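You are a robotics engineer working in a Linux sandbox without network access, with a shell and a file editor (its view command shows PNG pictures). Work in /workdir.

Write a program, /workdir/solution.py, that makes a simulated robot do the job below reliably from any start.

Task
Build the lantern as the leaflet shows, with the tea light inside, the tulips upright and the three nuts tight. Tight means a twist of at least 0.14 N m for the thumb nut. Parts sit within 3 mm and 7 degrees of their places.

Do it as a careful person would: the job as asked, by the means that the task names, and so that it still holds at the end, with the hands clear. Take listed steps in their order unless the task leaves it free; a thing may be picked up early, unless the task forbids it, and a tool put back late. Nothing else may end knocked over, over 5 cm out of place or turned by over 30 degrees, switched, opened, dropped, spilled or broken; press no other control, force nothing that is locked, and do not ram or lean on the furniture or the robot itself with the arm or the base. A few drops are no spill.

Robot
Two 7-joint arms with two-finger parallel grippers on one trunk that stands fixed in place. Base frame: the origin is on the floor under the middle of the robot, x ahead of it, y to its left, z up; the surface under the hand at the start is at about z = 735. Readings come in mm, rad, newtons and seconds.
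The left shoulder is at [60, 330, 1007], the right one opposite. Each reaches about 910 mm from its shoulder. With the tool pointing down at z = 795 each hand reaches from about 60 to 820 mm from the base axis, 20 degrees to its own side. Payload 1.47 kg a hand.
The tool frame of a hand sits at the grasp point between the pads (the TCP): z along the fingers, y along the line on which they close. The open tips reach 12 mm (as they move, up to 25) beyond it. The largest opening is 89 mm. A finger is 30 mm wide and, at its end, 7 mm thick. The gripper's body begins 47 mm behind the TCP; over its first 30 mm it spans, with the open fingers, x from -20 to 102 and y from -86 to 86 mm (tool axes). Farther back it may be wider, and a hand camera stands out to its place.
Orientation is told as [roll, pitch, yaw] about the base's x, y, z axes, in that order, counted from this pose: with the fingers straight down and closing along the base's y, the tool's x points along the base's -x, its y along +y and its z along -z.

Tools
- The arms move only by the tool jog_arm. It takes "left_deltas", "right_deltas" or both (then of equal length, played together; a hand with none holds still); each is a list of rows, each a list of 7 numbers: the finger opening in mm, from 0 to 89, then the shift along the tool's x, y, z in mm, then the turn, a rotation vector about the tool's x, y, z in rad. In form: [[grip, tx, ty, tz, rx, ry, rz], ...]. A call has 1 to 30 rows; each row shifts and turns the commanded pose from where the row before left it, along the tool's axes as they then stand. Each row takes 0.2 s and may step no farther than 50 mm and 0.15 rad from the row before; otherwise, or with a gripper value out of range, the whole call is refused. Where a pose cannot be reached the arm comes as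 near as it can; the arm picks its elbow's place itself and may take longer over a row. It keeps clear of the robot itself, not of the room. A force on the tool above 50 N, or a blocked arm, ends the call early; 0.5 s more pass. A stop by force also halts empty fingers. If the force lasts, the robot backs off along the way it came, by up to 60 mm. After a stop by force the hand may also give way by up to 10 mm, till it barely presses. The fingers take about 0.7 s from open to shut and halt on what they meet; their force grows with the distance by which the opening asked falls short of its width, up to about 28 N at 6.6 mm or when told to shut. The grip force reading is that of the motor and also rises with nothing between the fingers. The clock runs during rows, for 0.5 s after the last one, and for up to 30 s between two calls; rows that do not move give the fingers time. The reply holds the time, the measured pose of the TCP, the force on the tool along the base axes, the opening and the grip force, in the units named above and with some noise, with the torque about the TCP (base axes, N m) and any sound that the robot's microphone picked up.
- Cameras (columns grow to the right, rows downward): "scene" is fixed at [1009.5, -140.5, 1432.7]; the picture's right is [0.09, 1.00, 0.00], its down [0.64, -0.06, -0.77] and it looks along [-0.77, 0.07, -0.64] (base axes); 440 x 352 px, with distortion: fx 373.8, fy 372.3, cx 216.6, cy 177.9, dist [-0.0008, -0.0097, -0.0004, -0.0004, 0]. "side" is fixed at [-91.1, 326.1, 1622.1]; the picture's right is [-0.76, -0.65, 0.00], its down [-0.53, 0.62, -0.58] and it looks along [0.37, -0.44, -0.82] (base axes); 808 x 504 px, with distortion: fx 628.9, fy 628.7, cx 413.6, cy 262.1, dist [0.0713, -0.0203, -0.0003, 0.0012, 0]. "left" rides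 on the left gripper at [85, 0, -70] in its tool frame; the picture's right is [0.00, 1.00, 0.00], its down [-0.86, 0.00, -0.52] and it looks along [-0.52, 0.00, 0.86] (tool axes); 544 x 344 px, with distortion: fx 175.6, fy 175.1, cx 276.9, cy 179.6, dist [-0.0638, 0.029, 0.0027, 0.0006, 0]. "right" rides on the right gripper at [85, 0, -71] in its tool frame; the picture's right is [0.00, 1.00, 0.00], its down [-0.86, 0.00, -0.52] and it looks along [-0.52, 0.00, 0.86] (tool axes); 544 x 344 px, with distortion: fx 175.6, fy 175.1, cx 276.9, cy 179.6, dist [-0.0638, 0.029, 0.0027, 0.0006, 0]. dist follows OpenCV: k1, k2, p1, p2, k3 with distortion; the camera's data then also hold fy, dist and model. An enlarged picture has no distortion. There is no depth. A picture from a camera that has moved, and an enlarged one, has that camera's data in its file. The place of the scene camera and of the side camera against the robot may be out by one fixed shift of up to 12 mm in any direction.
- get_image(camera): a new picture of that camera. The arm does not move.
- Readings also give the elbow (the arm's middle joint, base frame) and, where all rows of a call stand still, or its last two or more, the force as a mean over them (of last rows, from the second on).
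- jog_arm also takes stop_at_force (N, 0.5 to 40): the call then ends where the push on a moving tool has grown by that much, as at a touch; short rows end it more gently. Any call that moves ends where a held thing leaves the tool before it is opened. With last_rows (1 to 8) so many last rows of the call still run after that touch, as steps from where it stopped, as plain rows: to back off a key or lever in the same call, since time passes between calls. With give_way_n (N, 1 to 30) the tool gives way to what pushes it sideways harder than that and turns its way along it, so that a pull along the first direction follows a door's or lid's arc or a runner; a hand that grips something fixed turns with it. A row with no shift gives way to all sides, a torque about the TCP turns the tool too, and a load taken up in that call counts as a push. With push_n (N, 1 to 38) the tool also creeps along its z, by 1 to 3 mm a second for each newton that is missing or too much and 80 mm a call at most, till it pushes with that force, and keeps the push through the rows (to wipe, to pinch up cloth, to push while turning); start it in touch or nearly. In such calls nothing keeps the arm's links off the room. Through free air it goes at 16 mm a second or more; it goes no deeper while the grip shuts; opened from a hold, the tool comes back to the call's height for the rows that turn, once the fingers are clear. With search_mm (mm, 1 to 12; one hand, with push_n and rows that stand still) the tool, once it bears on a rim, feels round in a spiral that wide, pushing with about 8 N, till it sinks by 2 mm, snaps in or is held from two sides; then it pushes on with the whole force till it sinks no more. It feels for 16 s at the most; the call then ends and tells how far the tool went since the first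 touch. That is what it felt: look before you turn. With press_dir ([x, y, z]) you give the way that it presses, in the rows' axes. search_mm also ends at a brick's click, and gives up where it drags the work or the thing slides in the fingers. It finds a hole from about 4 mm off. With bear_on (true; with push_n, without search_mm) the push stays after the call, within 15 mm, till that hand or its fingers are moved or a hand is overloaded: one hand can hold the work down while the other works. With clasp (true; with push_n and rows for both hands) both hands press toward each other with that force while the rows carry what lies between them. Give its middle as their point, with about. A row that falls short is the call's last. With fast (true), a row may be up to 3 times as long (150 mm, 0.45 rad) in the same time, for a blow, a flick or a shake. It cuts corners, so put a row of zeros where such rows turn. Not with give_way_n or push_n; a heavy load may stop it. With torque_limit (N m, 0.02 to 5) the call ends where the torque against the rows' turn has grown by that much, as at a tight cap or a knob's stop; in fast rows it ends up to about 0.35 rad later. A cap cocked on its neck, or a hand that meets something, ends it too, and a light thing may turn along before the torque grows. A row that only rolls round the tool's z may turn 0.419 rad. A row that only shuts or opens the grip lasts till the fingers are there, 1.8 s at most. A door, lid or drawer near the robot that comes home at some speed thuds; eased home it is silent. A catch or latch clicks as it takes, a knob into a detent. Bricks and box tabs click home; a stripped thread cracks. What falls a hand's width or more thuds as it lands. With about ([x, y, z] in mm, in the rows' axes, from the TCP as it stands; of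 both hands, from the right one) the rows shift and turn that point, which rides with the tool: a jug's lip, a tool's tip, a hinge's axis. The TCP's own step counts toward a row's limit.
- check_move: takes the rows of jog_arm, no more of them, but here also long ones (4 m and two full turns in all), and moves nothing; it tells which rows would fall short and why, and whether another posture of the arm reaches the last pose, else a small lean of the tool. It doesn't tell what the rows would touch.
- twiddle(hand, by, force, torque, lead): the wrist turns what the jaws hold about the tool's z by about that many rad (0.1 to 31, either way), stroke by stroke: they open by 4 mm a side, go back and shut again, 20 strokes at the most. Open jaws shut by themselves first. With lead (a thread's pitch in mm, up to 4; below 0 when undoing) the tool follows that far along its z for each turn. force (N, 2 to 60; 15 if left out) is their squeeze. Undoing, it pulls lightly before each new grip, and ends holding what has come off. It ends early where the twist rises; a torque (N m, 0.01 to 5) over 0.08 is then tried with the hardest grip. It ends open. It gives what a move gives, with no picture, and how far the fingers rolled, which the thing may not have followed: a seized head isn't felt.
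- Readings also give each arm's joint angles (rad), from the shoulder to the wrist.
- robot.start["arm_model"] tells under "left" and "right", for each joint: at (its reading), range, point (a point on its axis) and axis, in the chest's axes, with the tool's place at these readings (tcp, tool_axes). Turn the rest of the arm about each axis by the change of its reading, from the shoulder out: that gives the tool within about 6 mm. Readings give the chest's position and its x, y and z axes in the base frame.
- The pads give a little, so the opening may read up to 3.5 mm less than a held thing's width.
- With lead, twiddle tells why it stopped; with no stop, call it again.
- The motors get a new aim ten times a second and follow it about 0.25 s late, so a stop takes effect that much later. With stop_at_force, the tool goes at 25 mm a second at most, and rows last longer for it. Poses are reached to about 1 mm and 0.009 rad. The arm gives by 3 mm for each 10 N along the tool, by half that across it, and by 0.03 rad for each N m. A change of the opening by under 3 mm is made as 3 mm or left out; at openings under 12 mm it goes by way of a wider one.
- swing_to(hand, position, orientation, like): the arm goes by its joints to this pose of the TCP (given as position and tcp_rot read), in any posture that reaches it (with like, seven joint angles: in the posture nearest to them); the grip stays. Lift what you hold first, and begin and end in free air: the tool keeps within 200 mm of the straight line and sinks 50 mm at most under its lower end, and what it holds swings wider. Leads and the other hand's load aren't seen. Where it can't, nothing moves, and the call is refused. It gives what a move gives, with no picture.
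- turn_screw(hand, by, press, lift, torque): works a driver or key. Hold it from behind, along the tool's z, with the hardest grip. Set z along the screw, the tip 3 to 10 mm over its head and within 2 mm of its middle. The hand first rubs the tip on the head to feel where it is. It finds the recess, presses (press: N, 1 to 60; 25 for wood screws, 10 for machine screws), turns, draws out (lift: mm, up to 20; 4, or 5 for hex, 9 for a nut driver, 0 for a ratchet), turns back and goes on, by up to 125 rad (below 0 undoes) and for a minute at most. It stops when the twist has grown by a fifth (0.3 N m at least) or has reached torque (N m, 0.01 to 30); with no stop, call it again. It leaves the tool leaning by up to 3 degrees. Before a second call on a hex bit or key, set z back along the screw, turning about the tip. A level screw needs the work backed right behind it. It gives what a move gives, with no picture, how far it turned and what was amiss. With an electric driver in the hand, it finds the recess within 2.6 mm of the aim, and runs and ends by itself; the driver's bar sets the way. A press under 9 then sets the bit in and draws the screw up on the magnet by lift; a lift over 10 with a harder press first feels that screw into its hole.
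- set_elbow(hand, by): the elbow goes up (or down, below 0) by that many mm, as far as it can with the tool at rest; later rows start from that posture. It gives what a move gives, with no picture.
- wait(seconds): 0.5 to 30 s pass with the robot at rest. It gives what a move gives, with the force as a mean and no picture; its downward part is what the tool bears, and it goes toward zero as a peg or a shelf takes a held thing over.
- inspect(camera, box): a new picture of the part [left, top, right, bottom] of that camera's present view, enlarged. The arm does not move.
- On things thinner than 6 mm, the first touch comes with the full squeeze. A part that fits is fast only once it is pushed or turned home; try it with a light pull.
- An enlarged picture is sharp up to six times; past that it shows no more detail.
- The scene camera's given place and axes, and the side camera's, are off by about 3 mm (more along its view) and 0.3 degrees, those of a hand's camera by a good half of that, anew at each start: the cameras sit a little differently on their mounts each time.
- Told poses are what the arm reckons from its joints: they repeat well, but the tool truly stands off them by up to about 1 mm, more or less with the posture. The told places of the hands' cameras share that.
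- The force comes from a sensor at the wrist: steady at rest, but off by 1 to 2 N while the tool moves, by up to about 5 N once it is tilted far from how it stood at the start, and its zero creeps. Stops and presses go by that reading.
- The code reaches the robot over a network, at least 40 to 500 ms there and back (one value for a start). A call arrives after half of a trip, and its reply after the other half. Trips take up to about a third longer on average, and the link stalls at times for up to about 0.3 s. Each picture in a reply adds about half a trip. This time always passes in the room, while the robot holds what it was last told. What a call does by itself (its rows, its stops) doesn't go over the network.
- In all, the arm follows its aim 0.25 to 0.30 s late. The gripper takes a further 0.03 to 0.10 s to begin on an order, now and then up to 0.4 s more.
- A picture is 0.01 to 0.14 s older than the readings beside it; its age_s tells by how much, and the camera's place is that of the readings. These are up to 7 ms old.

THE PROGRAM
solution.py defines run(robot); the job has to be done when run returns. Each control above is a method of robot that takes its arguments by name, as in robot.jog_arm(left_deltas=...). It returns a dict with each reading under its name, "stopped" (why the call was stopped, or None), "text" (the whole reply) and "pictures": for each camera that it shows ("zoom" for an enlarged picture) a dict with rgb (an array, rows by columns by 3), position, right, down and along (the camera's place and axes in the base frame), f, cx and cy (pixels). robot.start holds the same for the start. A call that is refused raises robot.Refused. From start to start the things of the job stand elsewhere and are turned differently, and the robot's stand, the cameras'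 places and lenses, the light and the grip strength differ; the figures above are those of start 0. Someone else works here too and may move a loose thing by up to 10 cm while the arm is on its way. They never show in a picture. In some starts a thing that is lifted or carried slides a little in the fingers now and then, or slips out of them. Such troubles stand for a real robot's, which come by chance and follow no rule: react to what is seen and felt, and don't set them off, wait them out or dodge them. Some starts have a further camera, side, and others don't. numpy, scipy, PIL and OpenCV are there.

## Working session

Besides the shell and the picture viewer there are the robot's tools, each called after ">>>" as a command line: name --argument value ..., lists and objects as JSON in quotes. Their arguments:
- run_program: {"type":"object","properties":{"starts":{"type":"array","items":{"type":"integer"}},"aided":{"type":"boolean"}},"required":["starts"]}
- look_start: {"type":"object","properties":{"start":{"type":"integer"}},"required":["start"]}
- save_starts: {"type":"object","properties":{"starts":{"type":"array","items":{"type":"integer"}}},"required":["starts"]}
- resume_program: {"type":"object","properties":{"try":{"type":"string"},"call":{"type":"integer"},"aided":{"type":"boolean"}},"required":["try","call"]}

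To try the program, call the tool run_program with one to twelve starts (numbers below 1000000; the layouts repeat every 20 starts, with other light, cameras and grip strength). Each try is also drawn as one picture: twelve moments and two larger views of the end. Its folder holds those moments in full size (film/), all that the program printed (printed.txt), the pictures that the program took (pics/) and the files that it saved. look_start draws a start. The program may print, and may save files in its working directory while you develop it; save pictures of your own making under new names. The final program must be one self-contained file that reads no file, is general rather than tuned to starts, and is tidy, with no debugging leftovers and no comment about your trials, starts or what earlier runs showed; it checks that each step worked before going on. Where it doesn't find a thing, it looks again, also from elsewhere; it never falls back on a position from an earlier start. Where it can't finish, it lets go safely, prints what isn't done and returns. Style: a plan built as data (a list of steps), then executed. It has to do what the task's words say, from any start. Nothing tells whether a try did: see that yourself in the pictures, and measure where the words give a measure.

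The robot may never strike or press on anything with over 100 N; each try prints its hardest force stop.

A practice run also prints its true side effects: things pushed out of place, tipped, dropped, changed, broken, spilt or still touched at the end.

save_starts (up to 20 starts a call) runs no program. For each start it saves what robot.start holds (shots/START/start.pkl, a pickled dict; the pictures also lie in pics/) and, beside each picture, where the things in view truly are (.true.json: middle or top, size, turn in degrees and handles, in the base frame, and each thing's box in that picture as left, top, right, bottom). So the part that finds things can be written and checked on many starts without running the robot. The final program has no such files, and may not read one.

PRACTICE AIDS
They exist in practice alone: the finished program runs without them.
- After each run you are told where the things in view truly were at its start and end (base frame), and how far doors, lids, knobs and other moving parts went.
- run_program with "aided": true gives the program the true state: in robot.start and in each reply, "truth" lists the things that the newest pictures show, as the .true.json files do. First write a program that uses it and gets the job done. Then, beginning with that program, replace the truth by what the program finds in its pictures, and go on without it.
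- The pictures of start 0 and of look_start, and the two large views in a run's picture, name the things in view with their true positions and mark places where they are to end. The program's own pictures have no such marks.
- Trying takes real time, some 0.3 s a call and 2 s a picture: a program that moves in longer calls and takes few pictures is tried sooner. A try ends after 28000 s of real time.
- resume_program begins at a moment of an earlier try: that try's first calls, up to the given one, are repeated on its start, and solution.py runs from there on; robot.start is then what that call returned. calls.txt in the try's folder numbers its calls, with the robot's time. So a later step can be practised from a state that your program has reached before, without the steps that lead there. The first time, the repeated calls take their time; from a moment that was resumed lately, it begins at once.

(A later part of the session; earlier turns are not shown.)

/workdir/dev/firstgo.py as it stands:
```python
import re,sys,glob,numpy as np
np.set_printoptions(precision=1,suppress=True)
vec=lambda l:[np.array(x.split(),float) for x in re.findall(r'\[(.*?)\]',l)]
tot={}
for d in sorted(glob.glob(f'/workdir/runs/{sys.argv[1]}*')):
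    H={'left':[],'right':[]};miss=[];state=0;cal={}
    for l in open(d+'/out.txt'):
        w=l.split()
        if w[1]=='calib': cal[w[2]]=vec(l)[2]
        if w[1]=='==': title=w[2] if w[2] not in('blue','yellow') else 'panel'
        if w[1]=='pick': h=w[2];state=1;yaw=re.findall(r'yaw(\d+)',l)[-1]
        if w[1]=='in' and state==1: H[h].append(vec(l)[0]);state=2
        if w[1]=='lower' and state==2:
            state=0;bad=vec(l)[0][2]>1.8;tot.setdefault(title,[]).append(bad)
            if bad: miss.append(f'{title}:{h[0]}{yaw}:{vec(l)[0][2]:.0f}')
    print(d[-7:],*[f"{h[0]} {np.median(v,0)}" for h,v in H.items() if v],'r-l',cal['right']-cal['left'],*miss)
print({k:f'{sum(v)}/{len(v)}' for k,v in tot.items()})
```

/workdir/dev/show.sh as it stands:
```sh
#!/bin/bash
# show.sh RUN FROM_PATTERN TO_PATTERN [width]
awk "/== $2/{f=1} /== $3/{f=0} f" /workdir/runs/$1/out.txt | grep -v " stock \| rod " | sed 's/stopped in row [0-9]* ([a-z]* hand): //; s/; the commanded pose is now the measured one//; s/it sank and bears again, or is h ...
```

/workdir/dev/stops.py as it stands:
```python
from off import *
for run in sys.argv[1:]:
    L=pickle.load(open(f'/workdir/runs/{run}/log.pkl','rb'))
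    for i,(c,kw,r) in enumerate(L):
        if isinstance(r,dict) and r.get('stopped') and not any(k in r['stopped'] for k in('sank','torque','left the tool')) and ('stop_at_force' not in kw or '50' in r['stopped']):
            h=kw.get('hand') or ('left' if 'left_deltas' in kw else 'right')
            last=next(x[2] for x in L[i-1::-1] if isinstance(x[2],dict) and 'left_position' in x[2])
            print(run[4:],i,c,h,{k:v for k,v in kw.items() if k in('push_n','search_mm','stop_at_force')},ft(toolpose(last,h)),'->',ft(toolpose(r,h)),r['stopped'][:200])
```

>>> run_program --starts '[21,23,24,25,27,30,33,36,37,39]' --aided true

```text
start 21: the program ran to its end; ended at 1890 s after 1021 calls; force stops 0; side effects: none; picture: runs/021_start21/film.png
truly, at the start (base frame, mm): candle cup middle [234.0, -27.0, 753.0], turned 178.0 degrees; tea light middle [302.0, 166.0, 757.0], turned -24.0 degrees; corner post middle [280.0, 228.0, 789.0], turned -90.0 degrees; corner post middle [300.0, 278.0, 789.0], turned -90.0 degrees; corner post middle [365.0, 228.0, 789.0], turned -90.0 degrees; corner post middle [385.0, 278.0, 789.0], turned -90.0 degrees; corner post middle [450.0, 228.0, 789.0], turned -90.0 degrees; corner post middle [470.0, 278.0, 789.0], turned -90.0 degrees; blue tulip panel middle [286.0, 348.0, 786.0], turned -90.0 degrees; yellow tulip panel middle [306.0, 428.0, 786.0], turned -90.0 degrees; blue tulip panel middle [391.0, 428.0, 786.0], turned -90.0 degrees; yellow tulip panel middle [371.0, 348.0, 786.0], turned -90.0 degrees; blue tulip panel middle [456.0, 348.0, 786.0], turned -90.0 degrees; yellow tulip panel middle [476.0, 428.0, 786.0], turned -90.0 degrees; top ring middle [430.0, -97.0, 751.0], turned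 -90.0 degrees; lantern roof middle [405.0, -237.0, 772.0], turned -90.0 degrees
truly, at the end (base frame, mm): candle cup middle [421.0, 98.0, 805.0], turned -172.0 degrees; tea light middle [421.0, 97.0, 811.0], turned -38.0 degrees; corner post middle [475.0, 68.0, 805.0], turned -89.0 degrees; corner post middle [475.0, 130.0, 805.0], turned -150.0 degrees; corner post middle [367.0, 129.0, 805.0], turned -90.0 degrees; corner post middle [367.0, 67.0, 805.0], turned -150.0 degrees; corner post middle [421.0, 160.0, 805.0], turned -90.0 degrees; corner post middle [422.0, 36.0, 805.0], turned -151.0 degrees; blue tulip panel middle [368.0, 98.0, 806.0], turned -90.0 degrees; yellow tulip panel middle [475.0, 99.0, 806.0], turned -90.0 degrees; blue tulip panel middle [448.0, 145.0, 806.0], turned -29.0 degrees; yellow tulip panel middle [394.0, 144.0, 806.0], turned -150.0 degrees; blue tulip panel middle [448.0, 52.0, 806.0], turned -149.0 degrees; yellow tulip panel middle [395.0, 52.0, 806.0], turned -30.0 degrees; top ring middle [421.0, 98.0, 851.0], turned -90.0 degrees; lantern roof middle [421.0, 98.0, 873.0], turned -60.0 degrees
nut 3 on its rod: it has been moved
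nut 3 on its rod: the fingers met something on their way down

start 23: the program ran to its end; ended at 1956 s after 952 calls; force stops 1, the hardest at 50 N; side effects: none; picture: runs/021_start23/film.png
truly, at the start (base frame, mm): candle cup middle [309.0, -196.0, 753.0], turned 1.0 degrees; tea light middle [270.0, -91.0, 757.0], turned 68.0 degrees; corner post middle [280.0, 78.0, 789.0], turned -90.0 degrees; corner post middle [300.0, 128.0, 789.0], turned -90.0 degrees; corner post middle [365.0, 78.0, 789.0], turned -90.0 degrees; corner post middle [385.0, 128.0, 789.0], turned -90.0 degrees; corner post middle [450.0, 78.0, 789.0], turned -90.0 degrees; corner post middle [470.0, 128.0, 789.0], turned -90.0 degrees; blue tulip panel middle [286.0, 198.0, 786.0], turned -90.0 degrees; yellow tulip panel middle [306.0, 278.0, 786.0], turned -90.0 degrees; blue tulip panel middle [391.0, 278.0, 786.0], turned -90.0 degrees; yellow tulip panel middle [371.0, 198.0, 786.0], turned -90.0 degrees; blue tulip panel middle [456.0, 198.0, 786.0], turned -90.0 degrees; yellow tulip panel middle [476.0, 278.0, 786.0], turned -90.0 degrees; top ring middle [430.0, -247.0, 751.0], turned -90.0 degrees; lantern roof middle [376.0, -409.0, 772.0], turned 21.0 degrees
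truly, at the end (base frame, mm): candle cup middle [423.0, -52.0, 805.0], turned 28.0 degrees; tea light middle [423.0, -53.0, 811.0], turned 71.0 degrees; corner post middle [475.0, -85.0, 805.0], turned -92.0 degrees; corner post middle [477.0, -23.0, 805.0], turned -93.0 degrees; corner post middle [369.0, -20.0, 805.0], turned -90.0 degrees; corner post middle [367.0, -82.0, 805.0], turned -90.0 degrees; corner post middle [424.0, 9.0, 805.0], turned -92.0 degrees; corner post middle [421.0, -115.0, 805.0], turned -91.0 degrees; blue tulip panel middle [448.0, -100.0, 806.0], turned -151.0 degrees; yellow tulip panel middle [476.0, -54.0, 806.0], turned -92.0 degrees; blue tulip panel middle [451.0, -7.0, 806.0], turned -31.0 degrees; yellow tulip panel middle [397.0, -5.0, 806.0], turned -152.0 degrees; blue tulip panel middle [368.0, -52.0, 806.0], turned -93.0 degrees; yellow tulip panel middle [394.0, -99.0, 806.0], turned -31.0 degrees; top ring middle [423.0, -53.0, 851.0], turned -32.0 degrees; lantern roof middle [422.0, -53.0, 873.0], turned 80.0 degrees

start 24: the program ran to its end; ended at 2214 s after 1038 calls; force stops 0; side effects: none; picture: runs/021_start24/film.png
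truly, at the start (base frame, mm): candle cup middle [430.0, -102.0, 753.0], turned -90.0 degrees; tea light middle [401.0, 83.0, 757.0], turned -94.0 degrees; corner post middle [430.0, 178.0, 789.0], turned -90.0 degrees; corner post middle [450.0, 228.0, 789.0], turned -90.0 degrees; corner post middle [515.0, 178.0, 789.0], turned -90.0 degrees; corner post middle [535.0, 228.0, 789.0], turned -90.0 degrees; corner post middle [600.0, 178.0, 789.0], turned -90.0 degrees; corner post middle [620.0, 228.0, 789.0], turned -90.0 degrees; blue tulip panel middle [436.0, 298.0, 786.0], turned -90.0 degrees; yellow tulip panel middle [456.0, 378.0, 786.0], turned -90.0 degrees; blue tulip panel middle [541.0, 378.0, 786.0], turned -90.0 degrees; yellow tulip panel middle [521.0, 298.0, 786.0], turned -90.0 degrees; blue tulip panel middle [606.0, 298.0, 786.0], turned -90.0 degrees; yellow tulip panel middle [626.0, 378.0, 786.0], turned -90.0 degrees; top ring middle [604.0, -130.0, 751.0], turned 172.0 degrees; lantern roof middle [600.0, -343.0, 772.0], turned -38.0 degrees
truly, at the end (base frame, mm): candle cup middle [570.0, 48.0, 805.0], turned -70.0 degrees; tea light middle [570.0, 47.0, 811.0], turned -108.0 degrees; corner post middle [624.0, 17.0, 805.0], turned -88.0 degrees; corner post middle [623.0, 79.0, 805.0], turned -91.0 degrees; corner post middle [516.0, 79.0, 805.0], turned -91.0 degrees; corner post middle [516.0, 17.0, 805.0], turned -150.0 degrees; corner post middle [570.0, 110.0, 805.0], turned -30.0 degrees; corner post middle [570.0, -15.0, 805.0], turned -150.0 degrees; blue tulip panel middle [597.0, 1.0, 806.0], turned -150.0 degrees; yellow tulip panel middle [623.0, 48.0, 806.0], turned -90.0 degrees; blue tulip panel middle [596.0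, 94.0, 806.0], turned -30.0 degrees; yellow tulip panel middle [544.0, 95.0, 806.0], turned -150.0 degrees; blue tulip panel middle [516.0, 48.0, 806.0], turned -89.0 degrees; yellow tulip panel middle [543.0, 1.0, 806.0], turned -30.0 degrees; top ring middle [570.0, 48.0, 851.0], turned 150.0 degrees; lantern roof middle [570.0, 48.0, 873.0], turned 7.0 degrees

start 25: the program ran to its end; ended at 1868 s after 929 calls; force stops 0; side effects: none; picture: runs/021_start25/film.png
truly, at the start (base frame, mm): candle cup middle [378.0, -61.0, 753.0], turned -53.0 degrees; tea light middle [391.0, 86.0, 757.0], turned 119.0 degrees; corner post middle [430.0, 178.0, 789.0], turned -90.0 degrees; corner post middle [450.0, 228.0, 789.0], turned -90.0 degrees; corner post middle [515.0, 178.0, 789.0], turned -90.0 degrees; corner post middle [535.0, 228.0, 789.0], turned -90.0 degrees; corner post middle [600.0, 178.0, 789.0], turned -90.0 degrees; corner post middle [620.0, 228.0, 789.0], turned -90.0 degrees; blue tulip panel middle [436.0, 298.0, 786.0], turned -90.0 degrees; yellow tulip panel middle [456.0, 378.0, 786.0], turned -90.0 degrees; blue tulip panel middle [541.0, 378.0, 786.0], turned -90.0 degrees; yellow tulip panel middle [521.0, 298.0, 786.0], turned -90.0 degrees; blue tulip panel middle [606.0, 298.0, 786.0], turned -90.0 degrees; yellow tulip panel middle [626.0, 378.0, 786.0], turned -90.0 degrees; top ring middle [580.0, -147.0, 751.0], turned -90.0 degrees; lantern roof middle [555.0, -287.0, 772.0], turned -90.0 degrees
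truly, at the end (base frame, mm): candle cup middle [570.0, 48.0, 805.0], turned -53.0 degrees; tea light middle [570.0, 47.0, 811.0], turned 103.0 degrees; corner post middle [624.0, 17.0, 805.0], turned -90.0 degrees; corner post middle [624.0, 79.0, 805.0], turned -89.0 degrees; corner post middle [516.0, 79.0, 805.0], turned -91.0 degrees; corner post middle [516.0, 17.0, 805.0], turned -149.0 degrees; corner post middle [570.0, 110.0, 805.0], turned -29.0 degrees; corner post middle [570.0, -14.0, 805.0], turned -150.0 degrees; blue tulip panel middle [597.0, 1.0, 806.0], turned -150.0 degrees; yellow tulip panel middle [624.0, 48.0, 806.0], turned -90.0 degrees; blue tulip panel middle [596.0, 94.0, 806.0], turned -30.0 degrees; yellow tulip panel middle [543.0, 94.0, 806.0], turned -150.0 degrees; blue tulip panel middle [516.0, 49.0, 806.0], turned -90.0 degrees; yellow tulip panel middle [543.0, 1.0, 806.0], turned -31.0 degrees; top ring middle [570.0, 48.0, 851.0], turned -90.0 degrees; lantern roof middle [570.0, 48.0, 873.0], turned -60.0 degrees

start 27: the program ran to its end; ended at 2153 s after 950 calls; force stops 0; side effects: none; picture: runs/021_start27/film.png
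truly, at the start (base frame, mm): candle cup middle [370.0, -156.0, 751.0], turned -104.0 degrees; tea light middle [406.0, -31.0, 757.0], turned 35.0 degrees; corner post middle [430.0, 128.0, 789.0], turned -90.0 degrees; corner post middle [450.0, 178.0, 789.0], turned -90.0 degrees; corner post middle [515.0, 128.0, 789.0], turned -90.0 degrees; corner post middle [535.0, 178.0, 789.0], turned -90.0 degrees; corner post middle [600.0, 128.0, 789.0], turned -90.0 degrees; corner post middle [620.0, 178.0, 789.0], turned -90.0 degrees; blue tulip panel middle [436.0, 248.0, 786.0], turned -90.0 degrees; yellow tulip panel middle [456.0, 328.0, 786.0], turned -90.0 degrees; blue tulip panel middle [541.0, 328.0, 786.0], turned -90.0 degrees; yellow tulip panel middle [521.0, 248.0, 786.0], turned -90.0 degrees; blue tulip panel middle [606.0, 248.0, 786.0], turned -90.0 degrees; yellow tulip panel middle [626.0, 328.0, 786.0], turned -90.0 degrees; top ring middle [580.0, -197.0, 751.0], turned -90.0 degrees; lantern roof middle [555.0, -337.0, 772.0], turned -90.0 degrees
truly, at the end (base frame, mm): candle cup middle [571.0, -2.0, 805.0], turned -32.0 degrees; tea light middle [570.0, -1.0, 811.0], turned 50.0 degrees; corner post middle [624.0, -33.0, 805.0], turned -89.0 degrees; corner post middle [623.0, 29.0, 805.0], turned -149.0 degrees; corner post middle [516.0, 28.0, 805.0], turned -86.0 degrees; corner post middle [516.0, -34.0, 805.0], turned -150.0 degrees; corner post middle [570.0, 60.0, 805.0], turned -88.0 degrees; corner post middle [570.0, -64.0, 805.0], turned -150.0 degrees; blue tulip panel middle [597.0, -49.0, 806.0], turned -150.0 degrees; yellow tulip panel middle [624.0, -2.0, 806.0], turned -89.0 degrees; blue tulip panel middle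 [597.0, 45.0, 806.0], turned -29.0 degrees; yellow tulip panel middle [544.0, 44.0, 806.0], turned -150.0 degrees; blue tulip panel middle [516.0, -3.0, 806.0], turned -91.0 degrees; yellow tulip panel middle [543.0, -49.0, 806.0], turned -30.0 degrees; top ring middle [570.0, -1.0, 851.0], turned -90.0 degrees; lantern roof middle [571.0, -2.0, 873.0], turned -60.0 degrees

start 30: the program ran to its end; ended at 3244 s after 1713 calls; force stops 0; side effects: none; picture: runs/021_start30/film.png
truly, at the start (base frame, mm): candle cup middle [401.0, -204.0, 753.0], turned 46.0 degrees; tea light middle [405.0, -21.0, 757.0], turned 49.0 degrees; corner post middle [430.0, 78.0, 789.0], turned -90.0 degrees; corner post middle [450.0, 128.0, 789.0], turned -90.0 degrees; corner post middle [515.0, 78.0, 789.0], turned -90.0 degrees; corner post middle [535.0, 128.0, 789.0], turned -90.0 degrees; corner post middle [600.0, 78.0, 789.0], turned -90.0 degrees; corner post middle [620.0, 128.0, 789.0], turned -90.0 degrees; blue tulip panel middle [436.0, 198.0, 786.0], turned -90.0 degrees; yellow tulip panel middle [456.0, 278.0, 786.0], turned -90.0 degrees; blue tulip panel middle [541.0, 278.0, 786.0], turned -90.0 degrees; yellow tulip panel middle [521.0, 198.0, 786.0], turned -90.0 degrees; blue tulip panel middle [606.0, 198.0, 786.0], turned -90.0 degrees; yellow tulip panel middle [626.0, 278.0, 786.0], turned -90.0 degrees; top ring middle [600.0, -240.0, 751.0], turned 161.0 degrees; lantern roof middle [455.0, -477.0, 767.0], turned 33.0 degrees
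truly, at the end (base frame, mm): candle cup middle [571.0, -51.0, 805.0], turned 76.0 degrees; tea light middle [571.0, -51.0, 811.0], turned 34.0 degrees; corner post middle [624.0, -83.0, 805.0], turned -152.0 degrees; corner post middle [624.0, -21.0, 805.0], turned -89.0 degrees; corner post middle [517.0, -21.0, 805.0], turned -90.0 degrees; corner post middle [517.0, -83.0, 805.0], turned -150.0 degrees; corner post middle [570.0, 10.0, 805.0], turned -90.0 degrees; corner post middle [571.0, -114.0, 805.0], turned -151.0 degrees; blue tulip panel middle [517.0, -52.0, 806.0], turned -90.0 degrees; yellow tulip panel middle [625.0, -52.0, 806.0], turned -90.0 degrees; blue tulip panel middle [597.0, -98.0, 806.0], turned 31.0 degrees; yellow tulip panel middle [544.0, -5.0, 806.0], turned -150.0 degrees; blue tulip panel middle [597.0, -6.0, 806.0], turned 150.0 degrees; yellow tulip panel middle [544.0, -98.0, 806.0], turned -30.0 degrees; top ring middle [570.0, -51.0, 851.0], turned -150.0 degrees; lantern roof middle [571.0, -51.0, 873.0], turned 142.0 degrees
blue panel 2: it does not go down into its place
blue panel 2: it is not in its place
blue panel 2: it is not in its place
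blue panel 2: the arm cannot swing there (it found no way there; nothing moved)
blue panel 2: it is not in its place
blue panel 3: no blue panel is to be seen where the fingers can get at it
blue panel 3: no blue panel is to be seen where the fingers can get at it
blue panel 3: the fingers met something on their way down
blue panel 3: the fingers met something on their way down

start 33: the program ran to its end; ended at 1806 s after 941 calls; force stops 0; side effects: none; picture: runs/021_start33/film.png
truly, at the start (base frame, mm): candle cup middle [367.0, -143.0, 753.0], turned -164.0 degrees; tea light middle [294.0, -19.0, 757.0], turned -92.0 degrees; corner post middle [330.0, 128.0, 789.0], turned -90.0 degrees; corner post middle [350.0, 178.0, 789.0], turned -90.0 degrees; corner post middle [415.0, 128.0, 789.0], turned -90.0 degrees; corner post middle [435.0, 178.0, 789.0], turned -90.0 degrees; corner post middle [500.0, 128.0, 789.0], turned -90.0 degrees; corner post middle [520.0, 178.0, 789.0], turned -90.0 degrees; blue tulip panel middle [336.0, 248.0, 786.0], turned -90.0 degrees; yellow tulip panel middle [356.0, 328.0, 786.0], turned -90.0 degrees; blue tulip panel middle [441.0, 328.0, 786.0], turned -90.0 degrees; yellow tulip panel middle [421.0, 248.0, 786.0], turned -90.0 degrees; blue tulip panel middle [506.0, 248.0, 786.0], turned -90.0 degrees; yellow tulip panel middle [526.0, 328.0, 786.0], turned -90.0 degrees; top ring middle [476.0, -214.0, 751.0], turned 92.0 degrees; lantern roof middle [496.0, -418.0, 769.0], turned -4.0 degrees
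truly, at the end (base frame, mm): candle cup middle [470.0, -3.0, 805.0], turned -135.0 degrees; tea light middle [471.0, -4.0, 811.0], turned -98.0 degrees; corner post middle [524.0, -33.0, 805.0], turned -92.0 degrees; corner post middle [525.0, 29.0, 805.0], turned -90.0 degrees; corner post middle [417.0, 29.0, 805.0], turned -89.0 degrees; corner post middle [417.0, -33.0, 805.0], turned -151.0 degrees; corner post middle [471.0, 60.0, 805.0], turned -90.0 degrees; corner post middle [471.0, -64.0, 805.0], turned -148.0 degrees; blue tulip panel middle [497.0, -48.0, 806.0], turned -150.0 degrees; yellow tulip panel middle [525.0, -2.0, 806.0], turned -90.0 degrees; blue tulip panel middle [499.0, 45.0, 806.0], turned -30.0 degrees; yellow tulip panel middle [444.0, 45.0, 806.0], turned -150.0 degrees; blue tulip panel middle [418.0, -2.0, 806.0], turned -90.0 degrees; yellow tulip panel middle [444.0, -49.0, 806.0], turned -30.0 degrees; top ring middle [471.0, -2.0, 851.0], turned 150.0 degrees; lantern roof middle [471.0, -3.0, 873.0], turned 56.0 degrees

start 36: the program ran to its end; ended at 2624 s after 1184 calls; force stops 0; side effects: none; picture: runs/021_start36/film.png
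truly, at the start (base frame, mm): candle cup middle [380.0, -152.0, 753.0], turned -90.0 degrees; tea light middle [345.0, -30.0, 757.0], turned 87.0 degrees; corner post middle [380.0, 128.0, 789.0], turned -90.0 degrees; corner post middle [400.0, 178.0, 789.0], turned -90.0 degrees; corner post middle [465.0, 128.0, 789.0], turned -90.0 degrees; corner post middle [485.0, 178.0, 789.0], turned -90.0 degrees; corner post middle [550.0, 128.0, 789.0], turned -90.0 degrees; corner post middle [570.0, 178.0, 789.0], turned -90.0 degrees; blue tulip panel middle [386.0, 248.0, 786.0], turned -90.0 degrees; yellow tulip panel middle [406.0, 328.0, 786.0], turned -90.0 degrees; blue tulip panel middle [491.0, 328.0, 786.0], turned -90.0 degrees; yellow tulip panel middle [471.0, 248.0, 786.0], turned -90.0 degrees; blue tulip panel middle [556.0, 248.0, 786.0], turned -90.0 degrees; yellow tulip panel middle [576.0, 328.0, 786.0], turned -90.0 degrees; top ring middle [530.0, -197.0, 751.0], turned -90.0 degrees; lantern roof middle [522.0, -428.0, 767.0], turned -39.0 degrees
truly, at the end (base frame, mm): candle cup middle [520.0, -2.0, 805.0], turned -164.0 degrees; tea light middle [520.0, -1.0, 811.0], turned 83.0 degrees; corner post middle [573.0, -32.0, 805.0], turned -88.0 degrees; corner post middle [573.0, 29.0, 805.0], turned -150.0 degrees; corner post middle [465.0, 30.0, 805.0], turned -86.0 degrees; corner post middle [465.0, -32.0, 805.0], turned -151.0 degrees; corner post middle [520.0, 61.0, 805.0], turned -94.0 degrees; corner post middle [519.0, -64.0, 805.0], turned -91.0 degrees; blue tulip panel middle [547.0, 45.0, 806.0], turned -30.0 degrees; yellow tulip panel middle [573.0, -2.0, 806.0], turned -91.0 degrees; blue tulip panel middle [546.0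, -49.0, 806.0], turned -151.0 degrees; yellow tulip panel middle [493.0, 46.0, 806.0], turned -150.0 degrees; blue tulip panel middle [465.0, -1.0, 806.0], turned -91.0 degrees; yellow tulip panel middle [493.0, -48.0, 806.0], turned -31.0 degrees; top ring middle [519.0, -1.0, 851.0], turned -90.0 degrees; lantern roof middle [520.0, -1.0, 873.0], turned 73.0 degrees
cup on the pedestal: it slipped out of the fingers
cup on the pedestal: it is not in its place
blue panel 1: it is not in its place
blue panel 1: the fingers met something on their way down

start 37: the program ran to its end; ended at 2364 s after 1040 calls; force stops 0; side effects: none; picture: runs/021_start37/film.png
truly, at the start (base frame, mm): candle cup middle [326.0, 36.0, 753.0], turned -8.0 degrees; tea light middle [381.0, 127.0, 757.0], turned -109.0 degrees; corner post middle [380.0, 228.0, 789.0], turned -90.0 degrees; corner post middle [400.0, 278.0, 789.0], turned -90.0 degrees; corner post middle [465.0, 228.0, 789.0], turned -90.0 degrees; corner post middle [485.0, 278.0, 789.0], turned -90.0 degrees; corner post middle [550.0, 228.0, 789.0], turned -90.0 degrees; corner post middle [570.0, 278.0, 789.0], turned -90.0 degrees; blue tulip panel middle [386.0, 348.0, 786.0], turned -90.0 degrees; yellow tulip panel middle [406.0, 428.0, 786.0], turned -90.0 degrees; blue tulip panel middle [491.0, 428.0, 786.0], turned -90.0 degrees; yellow tulip panel middle [471.0, 348.0, 786.0], turned -90.0 degrees; blue tulip panel middle [556.0, 348.0, 786.0], turned -90.0 degrees; yellow tulip panel middle [576.0, 428.0, 786.0], turned -90.0 degrees; top ring middle [539.0, -179.0, 751.0], turned -44.0 degrees; lantern roof middle [351.0, -317.0, 769.0], turned -77.0 degrees
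truly, at the end (base frame, mm): candle cup middle [520.0, 98.0, 805.0], turned -8.0 degrees; tea light middle [519.0, 98.0, 811.0], turned -123.0 degrees; corner post middle [574.0, 68.0, 805.0], turned -89.0 degrees; corner post middle [573.0, 130.0, 805.0], turned -89.0 degrees; corner post middle [466.0, 128.0, 805.0], turned -90.0 degrees; corner post middle [466.0, 67.0, 805.0], turned -151.0 degrees; corner post middle [519.0, 160.0, 805.0], turned -151.0 degrees; corner post middle [520.0, 36.0, 805.0], turned -149.0 degrees; blue tulip panel middle [547.0, 52.0, 806.0], turned -150.0 degrees; yellow tulip panel middle [574.0, 99.0, 806.0], turned -89.0 degrees; blue tulip panel middle [546.0, 144.0, 806.0], turned -29.0 degrees; yellow tulip panel middle [492.0, 144.0, 806.0], turned 30.0 degrees; blue tulip panel middle [466.0, 97.0, 806.0], turned -90.0 degrees; yellow tulip panel middle [492.0, 51.0, 806.0], turned -30.0 degrees; top ring middle [520.0, 98.0, 851.0], turned -29.0 degrees; lantern roof middle [520.0, 99.0, 873.0], turned 15.0 degrees

start 39: the program ran to its end; ended at 2298 s after 1071 calls; force stops 1, the hardest at 50 N; side effects: none; picture: runs/021_start39/film.png
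truly, at the start (base frame, mm): candle cup middle [363.0, -204.0, 753.0], turned -113.0 degrees; tea light middle [374.0, -47.0, 757.0], turned -173.0 degrees; corner post middle [380.0, 78.0, 789.0], turned -90.0 degrees; corner post middle [400.0, 128.0, 789.0], turned -90.0 degrees; corner post middle [465.0, 78.0, 789.0], turned -90.0 degrees; corner post middle [485.0, 128.0, 789.0], turned -90.0 degrees; corner post middle [550.0, 78.0, 789.0], turned -90.0 degrees; corner post middle [570.0, 128.0, 789.0], turned -90.0 degrees; blue tulip panel middle [386.0, 198.0, 786.0], turned -90.0 degrees; yellow tulip panel middle [406.0, 278.0, 786.0], turned -90.0 degrees; blue tulip panel middle [491.0, 278.0, 786.0], turned -90.0 degrees; yellow tulip panel middle [471.0, 198.0, 786.0], turned -90.0 degrees; blue tulip panel middle [556.0, 198.0, 786.0], turned -90.0 degrees; yellow tulip panel middle [576.0, 278.0, 786.0], turned -90.0 degrees; top ring middle [558.0, -224.0, 751.0], turned 90.0 degrees; lantern roof middle [538.0, -397.0, 772.0], turned -13.0 degrees
truly, at the end (base frame, mm): candle cup middle [521.0, -52.0, 805.0], turned -84.0 degrees; tea light middle [521.0, -51.0, 811.0], turned -173.0 degrees; corner post middle [574.0, -83.0, 805.0], turned -90.0 degrees; corner post middle [574.0, -21.0, 805.0], turned -91.0 degrees; corner post middle [467.0, -21.0, 805.0], turned -89.0 degrees; corner post middle [467.0, -83.0, 805.0], turned -91.0 degrees; corner post middle [520.0, 10.0, 805.0], turned -90.0 degrees; corner post middle [520.0, -114.0, 805.0], turned -150.0 degrees; blue tulip panel middle [548.0, -5.0, 806.0], turned -30.0 degrees; yellow tulip panel middle [574.0, -51.0, 806.0], turned -90.0 degrees; blue tulip panel middle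 [546.0, -99.0, 806.0], turned -149.0 degrees; yellow tulip panel middle [493.0, -6.0, 806.0], turned -150.0 degrees; blue tulip panel middle [467.0, -52.0, 806.0], turned -90.0 degrees; yellow tulip panel middle [494.0, -99.0, 806.0], turned -30.0 degrees; top ring middle [521.0, -52.0, 851.0], turned 150.0 degrees; lantern roof middle [521.0, -51.0, 873.0], turned 16.0 degrees
nut 3 on its rod: it has been moved
```

```bash
cd /workdir && cp -r src /tmp/src_021 && mkdir -p dev/keep && cp -r src dev/keep/src_021; dev/py dev/stops.py 021_start23 021_start39 | cut -c1-250 | tail -30; grep -h '!!' runs/021_*/out.txt | cut -c1-200 | head -20; python3 dev/firstgo.py 021 | tail -20
```

```text
start23 554 jog_arm left {'push_n': 6, 'search_mm': 4} [452.  -8. 894.] y149 l1 -> [447.  -7. 886.] y149 l2 stopped in row 8 (left hand): the force on the tool passed its limit at 50 N (the readings are from after the stop); the commanded pose is now
start39 148 jog_arm right {'stop_at_force': 5} [520. -51. 832.] y270 l0 -> [521. -51. 824.] y270 l0 stopped in row 6 (right hand): the force on the tool passed its limit at 50 N (the readings are from after the stop); the commanded pose is now the me
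start21 l [-0.1 -0.4 -0.1] r [ 0.6  0.8 -0.9] r-l [-0.6 -0.4 -0.2] cup:l90:2 post:l90:4 post:l90:91 panel:l30:2
start23 l [-0.2  0.8 -0.2] r [ 0.7 -1.1 -1.1] r-l [-0.1  0.7  0.2] post:l90:90 post:l90:91 post:l90:2 panel:l90:80 panel:l149:62
start24 l [-0.6  0.6  0.7] r [ 0.  -0.9 -0.7] r-l [-0.1 -0.8 -0.1] cup:r270:2 post:l90:92 post:l90:90
start25 l [0.  0.2 0.6] r [ 0.9 -0.8 -0.1] r-l [-0.4  0.2 -1.1] post:l90:90 post:l90:91
start27 l [0.1 0.8 0.4] r [ 0.9 -1.  -0.6] r-l [ 0.3  0.2 -0.7] post:l90:91 post:l90:90 post:l90:89 panel:l30:57
start30 l [-0.1 -0.7  0.2] r [-0.6  0.9 -0.1] r-l [ 0.2 -0.6 -1.3]
start33 l [-0.3 -0.4  0.4] r [-0.2  1.2 -0.4] r-l [0.6 0.7 0.4]
start36 l [-0.2  0.3  0.2] r [-0.2 -0.2 -0.1] r-l [-0.2  0.  -0.7] post:l90:91 panel:l90:70 panel:l30:39 roof:r240:3
start37 l [-0.2  0.7  0.2] r [ 0.6 -0.9 -0.6] r-l [-0.5  0.  -0.3] tea:l90:2 post:l90:91 post:l90:91
start39 l [0.2 0.5 0. ] r [ 0.8 -0.1 -0.6] r-l [ 0.9  0.2 -0.4] post:l90:90 post:l90:91 post:r270:92 panel:l30:2
{'cup': '2/10', 'tea': '1/10', 'post': '18/60', 'panel': '7/58', 'top': '0/10', 'nut': '0/30', 'roof': '1/10'}
```

```bash
cd /workdir && dev/show.sh 021_start30 "blue panel 2" "yellow panel 1" 200 | grep -v " rod " 
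```

```text
478 == blue panel 2 688
484 measure blue panel 0.64 0.77 <[540.7 278.7 746.1] tilt2.1@-7 yaw90.1> moved [0.5 0.8 1.1] (true [-1.7 -0.4 0.5] 2)
491 register 3 [0.2 -0.1 0.8 0.1] 0.16
494 pick left <[542.7 274.2 825.9] yaw90 lean-15/-0> hold 1 22.00 cost 4.65 to <[594.2 -100.1 875.7] yaw30 lean-15/0>
496 grip 2.50 [-3.4 -0.5 3.1] [-1.4 -1 -0.5]
501 in hand 0.68 [20.6 -0.8 3] [0 15.7 0.1] 1.90 (true [-0 -0.1 0.7] 0)
507 in hand 0.76 [-27.9 0.5 10] [-0.1 -29.2 0.1] 1.90 (true [3.5 3.9 11.9] 16)
511 ease [1.5 1.2 32.2] [1.1 0.3 0.8]
513 in hand 0.66 [-0.2 -0.1 -0.7] [-0 0.3 0.3] 1.90 (true [0.8 1.4 12.5] 13)
516 in hand 0.61 [1.5 0.2 -4.8] [-0.2 0 -0.1] 1.90 (true [1.1 1.3 11.6] 14)
522 ease [1.9 1.8 37.6] [2.2 0.8 0.7]
524 in hand 0.71 [-0.5 -0.4 -2] [0.2 0.1 0.3] 1.90 (true [2.2 1.8 7.1] 13)
527 in hand 0.66 [-0.8 0.5 -4] [-0.4 0 -0.2] 1.90 (true [1.4 2.3 5] 13)
535 in hand 0.73 [1.1 -0.4 2.3] [0 0.1 -0.1] 1.90 (true [1.2 1.2 1.6] 13)
541 ease [1.3 -0.6 44.4] [1.1 -0.8 0.8]
543 in hand 0.65 [-1.6 0 -1.7] [0.3 -0.2 0.1] 1.90 (true [1.2 1.7 4.4] 13)
546 in hand 0.81 [0.2 0.3 0.7] [-0.2 0 -0.1] 1.90 (true [0.3 1 1.9] 14)
555 ease [1 0.7 42] [1 0.2 0.9]
557 in hand 0.65 [1 -0 2.1] [-0 0.3 0.1] 1.90 (true [0.2 0.4 2.7] 13)
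560 in hand 0.80 [1.1 -0.2 -4.3] [0.1 0 -0.1] 1.90 (true [0.8 1.7 4.9] 14)
571 in hand 0.79 [-1.1 -0.4 -1.4] [-0.2 0 0] 1.90 (true [2.3 1.7 0.7] 13)
579 in hand 0.72 [0.9 0.5 -2.7] [0.1 0 -0] 1.90 (true [1.2 1.8 -0.9] 13)
585 in hand 0.69 [0.6 0.2 6.1] [-0 0 -0.1] 1.90 (true [1.8 2.3 -3.1] 13)
591 ease [1.4 0.9 42.1] [1.1 0 1.8]
593 in hand 0.68 [-1 -0.2 -2.1] [0 0.3 0.2] 1.90 (true [2.5 2.4 2.7] 13)
596 in hand 0.79 [-0.9 0 -4] [-0.1 0 -0.1] 1.90 (true [1.1 2.1 0.7] 13)
600 TROUBLE it does not go down into its place None <[600.1 -97.9 977.5] yaw30 lean-3/-0>
605 rest <[542.7 278.4 746] tilt0@-97 yaw90.1> tool <[542.7 283.6 843] yaw91 lean-3/-0> 22.38
618 check blue panel 0.18 0.10 [-0.3 0 0.9] [0.1 -0.3 -0.6] 
624 register 3 [-0 -0.3 -1.1 -0] 0.07
630 check blue panel 0.24 0.16 [-0.5 0.4 -1.5] [-0 -0.2 -0.5] 
630 TROUBLE it is not in its place None <[514 -142.7 921.7] yaw240 lean0/0>
634 == blue panel 2 893
662 measure blue panel 0.60 0.76 <[604.2 198.4 745.9] tilt3.2@-4 yaw-90> moved [-0.6 -0.1 -0.3] (true [-1.4 -0.2 0.6] 2)
669 register 3 [0.1 -0.2 -0.1 -0.1] 0.07
672 pick left <[607.4 202.5 825.8] yaw90 lean15/-0> hold 1 22.00 cost 5.88 to <[594.1 -100.7 864.5] yaw210 lean15/-0>
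674 grip 1.90 [-2.5 0.4 2] [0.1 -1 -0.2]
679 in hand 0.67 [-23.8 0.4 -14.1] [-0 -23.5 -0.3] 1.90 (true [-0.6 0.4 0.4] 0)
690 in hand 0.73 [-30 -0.4 -13.1] [-0 -29.8 -0] 1.90 (true [9.4 6.1 1.5] 24)
701 in hand 0.74 [-8.9 0 3.7] [-0 2.6 -0.1] 1.90 (true [10.4 5.7 25.3] 53)
707 ease [1.5 0.4 51.1] [0.3 -0.3 1.5]
709 in hand 0.75 [-4.3 -0.1 32.9] [-0.1 23.7 0.4] 1.90 (true [13.2 7.8 34.8] 51)
712 in hand 0.76 [-19.5 0.2 -0.6] [0 -7.8 -0.1] 1.90 (true [3 1.6 54.8] 51)
716 ease [-0.9 -2.5 2.6] [0.5 -1.6 2.1]
718 in hand 0.75 [-15 0.5 13] [-0.3 0.6 -0.3] 2.50 
721 in hand 0.74 [-5.6 -0.3 10.9] [-0 4.7 0] 1.90 
725 ease [0 2.7 -4.5] [0.4 -0.2 1.1]
727 in hand 0.84 [-4.9 -0.2 -9.6] [-0 -8.4 0.1] 1.90 
736 check blue panel 0.18 0.10 [-0.7 -0.3 0.6] [0 -0 1] 
742 register 3 [-0.6 0.8 0 0.2] 0.05
748 check blue panel 0.21 0.13 [0.3 0.5 -2] [-0 -0.1 -1.1] 
748 TROUBLE it is not in its place None <[514 -141.4 922] yaw240 lean0/0>
752 == blue panel 2 1092
779 measure blue panel 0.63 0.99 <[664.7 -58.6 751.3] tilt91.6@-76 yaw-165.8> moved [5.5 2 -1.3] (true [-1.2 -0.1 3] 92)
779 no move
786 measure blue panel 0.65 0.95 <[537.2 268.7 760.8] tilt89.9@178 yaw88.2> moved [1.3 -1.5 12.7] (true [-0.7 0.1 1.1] 90)
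789 pick left <[490.3 270.2 779.2] yaw178 lean-0/-0> hold 5 71.00 cost 3.04 to <[421.6 -3.7 769.3] yaw210 lean-0/0>
791 last look 0.82 0.99 [-0.1 -0.1 0.1]
793 grip 50.80 [-0.5 -0.3 1] [0.2 0.1 0.6]
798 rest <[462.3 19.8 751] tilt90@-150 yaw120> tool <[421.8 -4.4 770.2] yaw210 lean0/0> 0.30
808 measure blue panel 0.67 0.99 <[664.6 -58.4 751] tilt91.1@-76 yaw-165.9> moved [-0.1 0.1 0] (true [-1.1 -0.2 3] 92)
808 no move
814 measure blue panel 0.64 0.92 <[463.7 19.7 745.6] tilt89.8@-150 yaw119.8> moved [1.3 0.1 -3] (true [-1.4 -0.1 -0] 90)
820 register 2 [-0.3 0.4 0.3 -0] 0.02
823 pick right <[399.4 -17.1 771.2] yaw210 lean60/-0> hold 2 71.00 cost 11.94 to <[586 -78.4 887.3] yaw300 lean-30/0>
825 last look 0.75 1.00 [0.5 -1.1 -1]
827 floor <[399.7 -17.1 768.8] yaw210 lean60/0> [-0.6 0.4 0.8]
830 grip 50.80 [-0.9 0.2 3] [-0.3 -0.3 -0.5]
833 REFUSED swing_to it found no way there; nothing moved
834 REFUSED swing_to it found no way there; nothing moved
834 TROUBLE the arm cannot swing there (it found no way there; nothing moved) None <[399.8 -17 928] yaw210 lean60/-0>
839 rest <[463.7 19.7 748] tilt90@-150 yaw119.8> tool <[399.4 -16.8 771.1] yaw210 lean60/-0> -0.03
852 check blue panel 0.20 0.12 [-0.7 -0.3 -0.5] [0 -0.1 -0.5] 
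858 register 3 [-0.1 -0.1 0 0.1] 0.06
864 check blue panel 0.28 0.20 [-1.1 -0.2 -1.4] [-0.4 0.6 -0.4] 
864 TROUBLE it is not in its place None <[514.4 -143.1 922] yaw240 lean0/-0>
868 == blue panel 2 1294
895 measure blue panel 0.66 1.00 <[664.8 -58.7 752.3] tilt92.5@-76 yaw-165.7> moved [-0.6 0 -3.4] (true [-1.3 -0 3] 92)
895 no move
901 measure blue panel 0.56 0.94 <[462.2 19.4 747.9] tilt90.9@-150 yaw-60.1> moved [-0.2 0 -1] (true [-0.9 0.3 -0] 90)
906 register 2 [0.4 -0.4 0.3 -0.2] 0.03
909 pick left <[409.2 -11 773.9] yaw30 lean-30/0> hold 2 71.00 cost 13.37 to <[584.7 -75.7 874.1] yaw120 lean60/-0>
911 last look 0.84 0.96 [1.2 0.3 -0.5]
913 floor <[409.1 -11.2 770.9] yaw30 lean-30/-0> [-1.1 -0.1 1.7]
916 grip 50.80 [-1.1 -0.3 3.7] [0.3 -0.1 0.7]
921 in hand 0.88 [-0.9 0.1 1.4] [-0.5 -0.1 -0.6] 50.80 (true [-0.1 0.6 -0.2] 1)
927 ease [-0 -1.1 -3.4] [-0.6 0 0.4]
929 in hand 0.65 [-0.1 -0.2 -0.7] [-0 0 0.1] 50.80 (true [-0.6 1.1 1.9] 0)
939 check blue panel 0.54 0.44 [-0.4 0.5 4.1] [0.2 0 0.9] (true [-0.6 0.2 1.6] 0)
939 == blue panel 3 1421
945 measure blue panel 0.63 0.99 <[664.6 -58.3 751.2] tilt91.2@-76 yaw-165.8> moved [-0.1 0.4 0] (true [-1.2 -0.4 3] 92)
945 no move
985 measure blue panel 0.61 1.00 <[665 -58.8 752] tilt92@-76 yaw14.2> moved [1.9 2.1 0.6] (true [-1.5 0.1 3] 92)
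985 no move
985 TROUBLE no blue panel is to be seen where the fingers can get at it None <[620.2 -78.4 922.4] yaw150 lean0/-0>
989 == blue panel 3 1555
1016 measure blue panel 0.60 0.99 <[664.8 -58.8 752.2] tilt92.4@-76 yaw-165.7> moved [-1.3 0.2 -0.8] (true [-1.3 0.1 3] 92)
1016 no move
1043 measure blue panel 0.63 0.97 <[664.9 -58.8 750.8] tilt91.8@-76 yaw14.1> moved [33 3 -38.1] (true [-1.4 0.2 3] 92)
1049 measure blue panel 0.60 0.99 <[664.6 -58.1 750.8] tilt90.7@-76 yaw14.2> moved [-0.2 0.8 0] (true [-1.2 -0.6 3] 92)
1049 no move
1049 TROUBLE no blue panel is to be seen where the fingers can get at it None <[585.3 -75.5 921.5] yaw210 lean-0/0>
1053 == blue panel 3 1684
1093 measure blue panel 0.73 1.00 <[664.7 -58.2 751] tilt91.8@-76 yaw-165.8> moved [0.8 -0.8 -38.4] (true [-1.2 -0.5 3] 92)
1099 measure blue panel 0.50 0.98 <[664.9 -58.8 751.9] tilt88.1@-76 yaw-166> moved [0.3 -0.5 5.3] (true [-1.6 0.1 -2.3] 92)
1103 pick right <[666.8 -110.6 783.9] yaw240 lean40/-0> hold 20 0 cost 21.11 to <[636.8 -162.6 783.9] yaw240 lean40/-0>
1105 drag <[667 -110.6 780.1] yaw240 lean40/-0> [0.2 0.3 1.3]
1106 dragged <[638.7 -160.9 777.1] yaw240 lean40/0> [0.7 1.5 5.3]
1116 measure blue panel 0.58 0.95 <[654.2 -96.4 748] tilt89.9@-90 yaw-179.9> moved [9.7 13.1 -5.3] (true [-1.3 -0.1 -0] 90)
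1122 measure blue panel 0.57 0.93 <[653.9 -96.4 747] tilt89.5@-90 yaw-179.9> moved [-0.3 0 0] (true [-0.9 -0.1 -0] 90)
1125 pick right <[649.8 -143.1 782.9] yaw240 lean20/-0> hold 20 0 cost 15.27 to <[639.4 -202.2 782.9] yaw240 lean20/-0>
1127 drag <[649.9 -142.5 777] yaw240 lean20/-0> [0.4 0.3 1]
1128 dragged <[641.4 -200.8 777] yaw240 lean20/0> [0.8 1.9 4.6]
1138 measure blue panel 0.58 0.92 <[656.1 -128.6 759.2] tilt97.7@-97 yaw-6.6> moved [8.1 27.5 5.9] (true [-0.6 0.5 -5.9] 90)
1144 measure blue panel 0.55 0.96 <[656.3 -128.7 748.4] tilt91.3@-97 yaw-6.9> moved [-0.1 -0.4 -5.9] (true [-0.5 0.9 -0] 90)
1147 pick right <[658.5 -168.7 762.5] yaw353 lean-0/0> hold 8 89.00 cost 5.35 to <[444.7 -186 762.5] yaw240 lean0/0>
1149 last look 0.92 0.99 [0.1 -0.2 -0.2]
1150 TROUBLE the fingers met something on their way down the force on the tool changed by as much as was asked; the commanded pose now lies on the row's line, as far along as the tool got <[659.1 -168
1155 == blue panel 3 1926
1183 measure blue panel 0.60 0.97 <[656.3 -128.1 747.4] tilt89.7@-97 yaw-6.9> moved [-0.1 -0.3 -0.3] (true [-0.6 0.3 -0] 90)
1186 pick right <[644.4 -171.4 782.9] yaw210 lean20/0> hold 20 0 cost 11.85 to <[634 -230.5 782.9] yaw210 lean20/0>
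1188 drag <[644.7 -171.3 777.3] yaw210 lean20/-0> [0.7 0.4 0.6]
1189 dragged <[636.3 -228.6 777.1] yaw210 lean20/-0> [1 2.1 4.7]
1199 measure blue panel 0.60 0.96 <[663 -167.3 747.6] tilt89.5@-105 yaw165.5> moved [11.9 20.8 0] (true [-1.1 0.5 -0] 90)
1205 measure blue panel 0.57 0.99 <[663 -167.1 747.3] tilt89.4@-104 yaw-14.4> moved [0.1 0.2 0] (true [-1.1 0.4 -0] 90)
1208 pick right <[653.1 -205.4 784.3] yaw270 lean-0/0> hold 20 0 cost 13.46 to <[623.1 -257.4 784.3] yaw270 lean-0/0>
1210 drag <[653.7 -204.8 773.4] yaw270 lean0/0> [0.1 -0.1 0.3]
1211 dragged <[625.4 -255.1 773.5] yaw270 lean0/0> [1.3 1.6 5]
1221 measure blue panel 0.68 0.97 <[659.5 -204.5 742.9] tilt86.6@-119 yaw150.9> moved [17.2 18.3 -0] (true [-1.3 0 -0] 90)
1227 measure blue panel 0.60 0.99 <[659.5 -204.4 747] tilt89.4@-119 yaw-29.1> moved [-0 0.1 0] (true [-1.3 -0.1 -0] 90)
1230 pick right <[624.5 -230.2 762.5] yaw331 lean-0/0> hold 10 89.00 cost 4.29 to <[463.8 -171 762.5] yaw210 lean0/-0>
1232 last look 0.90 0.98 [0.1 -0.4 -0.4]
1233 TROUBLE the fingers met something on their way down the force on the tool changed by as much as was asked; the commanded pose now lies on the row's line, as far along as the tool got <[624.8 -230
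1238 == blue panel 3 2103
1266 measure blue panel 0.68 0.99 <[659.5 -204.6 747.9] tilt89.1@-119 yaw150.8> moved [2.2 3.6 -2.1] (true [-1.3 0.1 -0] 90)
1271 register 2 [0.4 -0.4 0.1 -0.1] 0.01
1274 pick right <[626.6 -263.7 773.4] yaw241 lean45/-0> hold 2 71.00 cost 15.10 to <[585.1 -28.1 873.1] yaw60 lean-45/0>
1276 last look 0.89 0.91 [0.1 0.1 -1.1]
1278 floor <[626.8 -263.6 770.7] yaw241 lean45/0> [0.2 -0.4 0.9]
1281 grip 50.80 [-0.4 -0.1 3] [-0.3 -0.3 0.1]
1286 in hand 0.91 [-0.6 -1.6 0.5] [0.1 -0.3 -0.9] 50.80 (true [0 0.1 -0.6] 1)
1290 ease [0.4 -0 -0.1] [-0.3 -1.3 0.2]
1292 in hand 0.63 [-2.2 -0.4 2.3] [0.1 -2.7 -0.3] 50.80 (true [-1.1 1.2 0.3] 0)
1302 check blue panel 0.90 0.82 [-0.7 0.2 1] [0.3 -0.1 0.1] (true [-1.8 1 1.1] 0)
```

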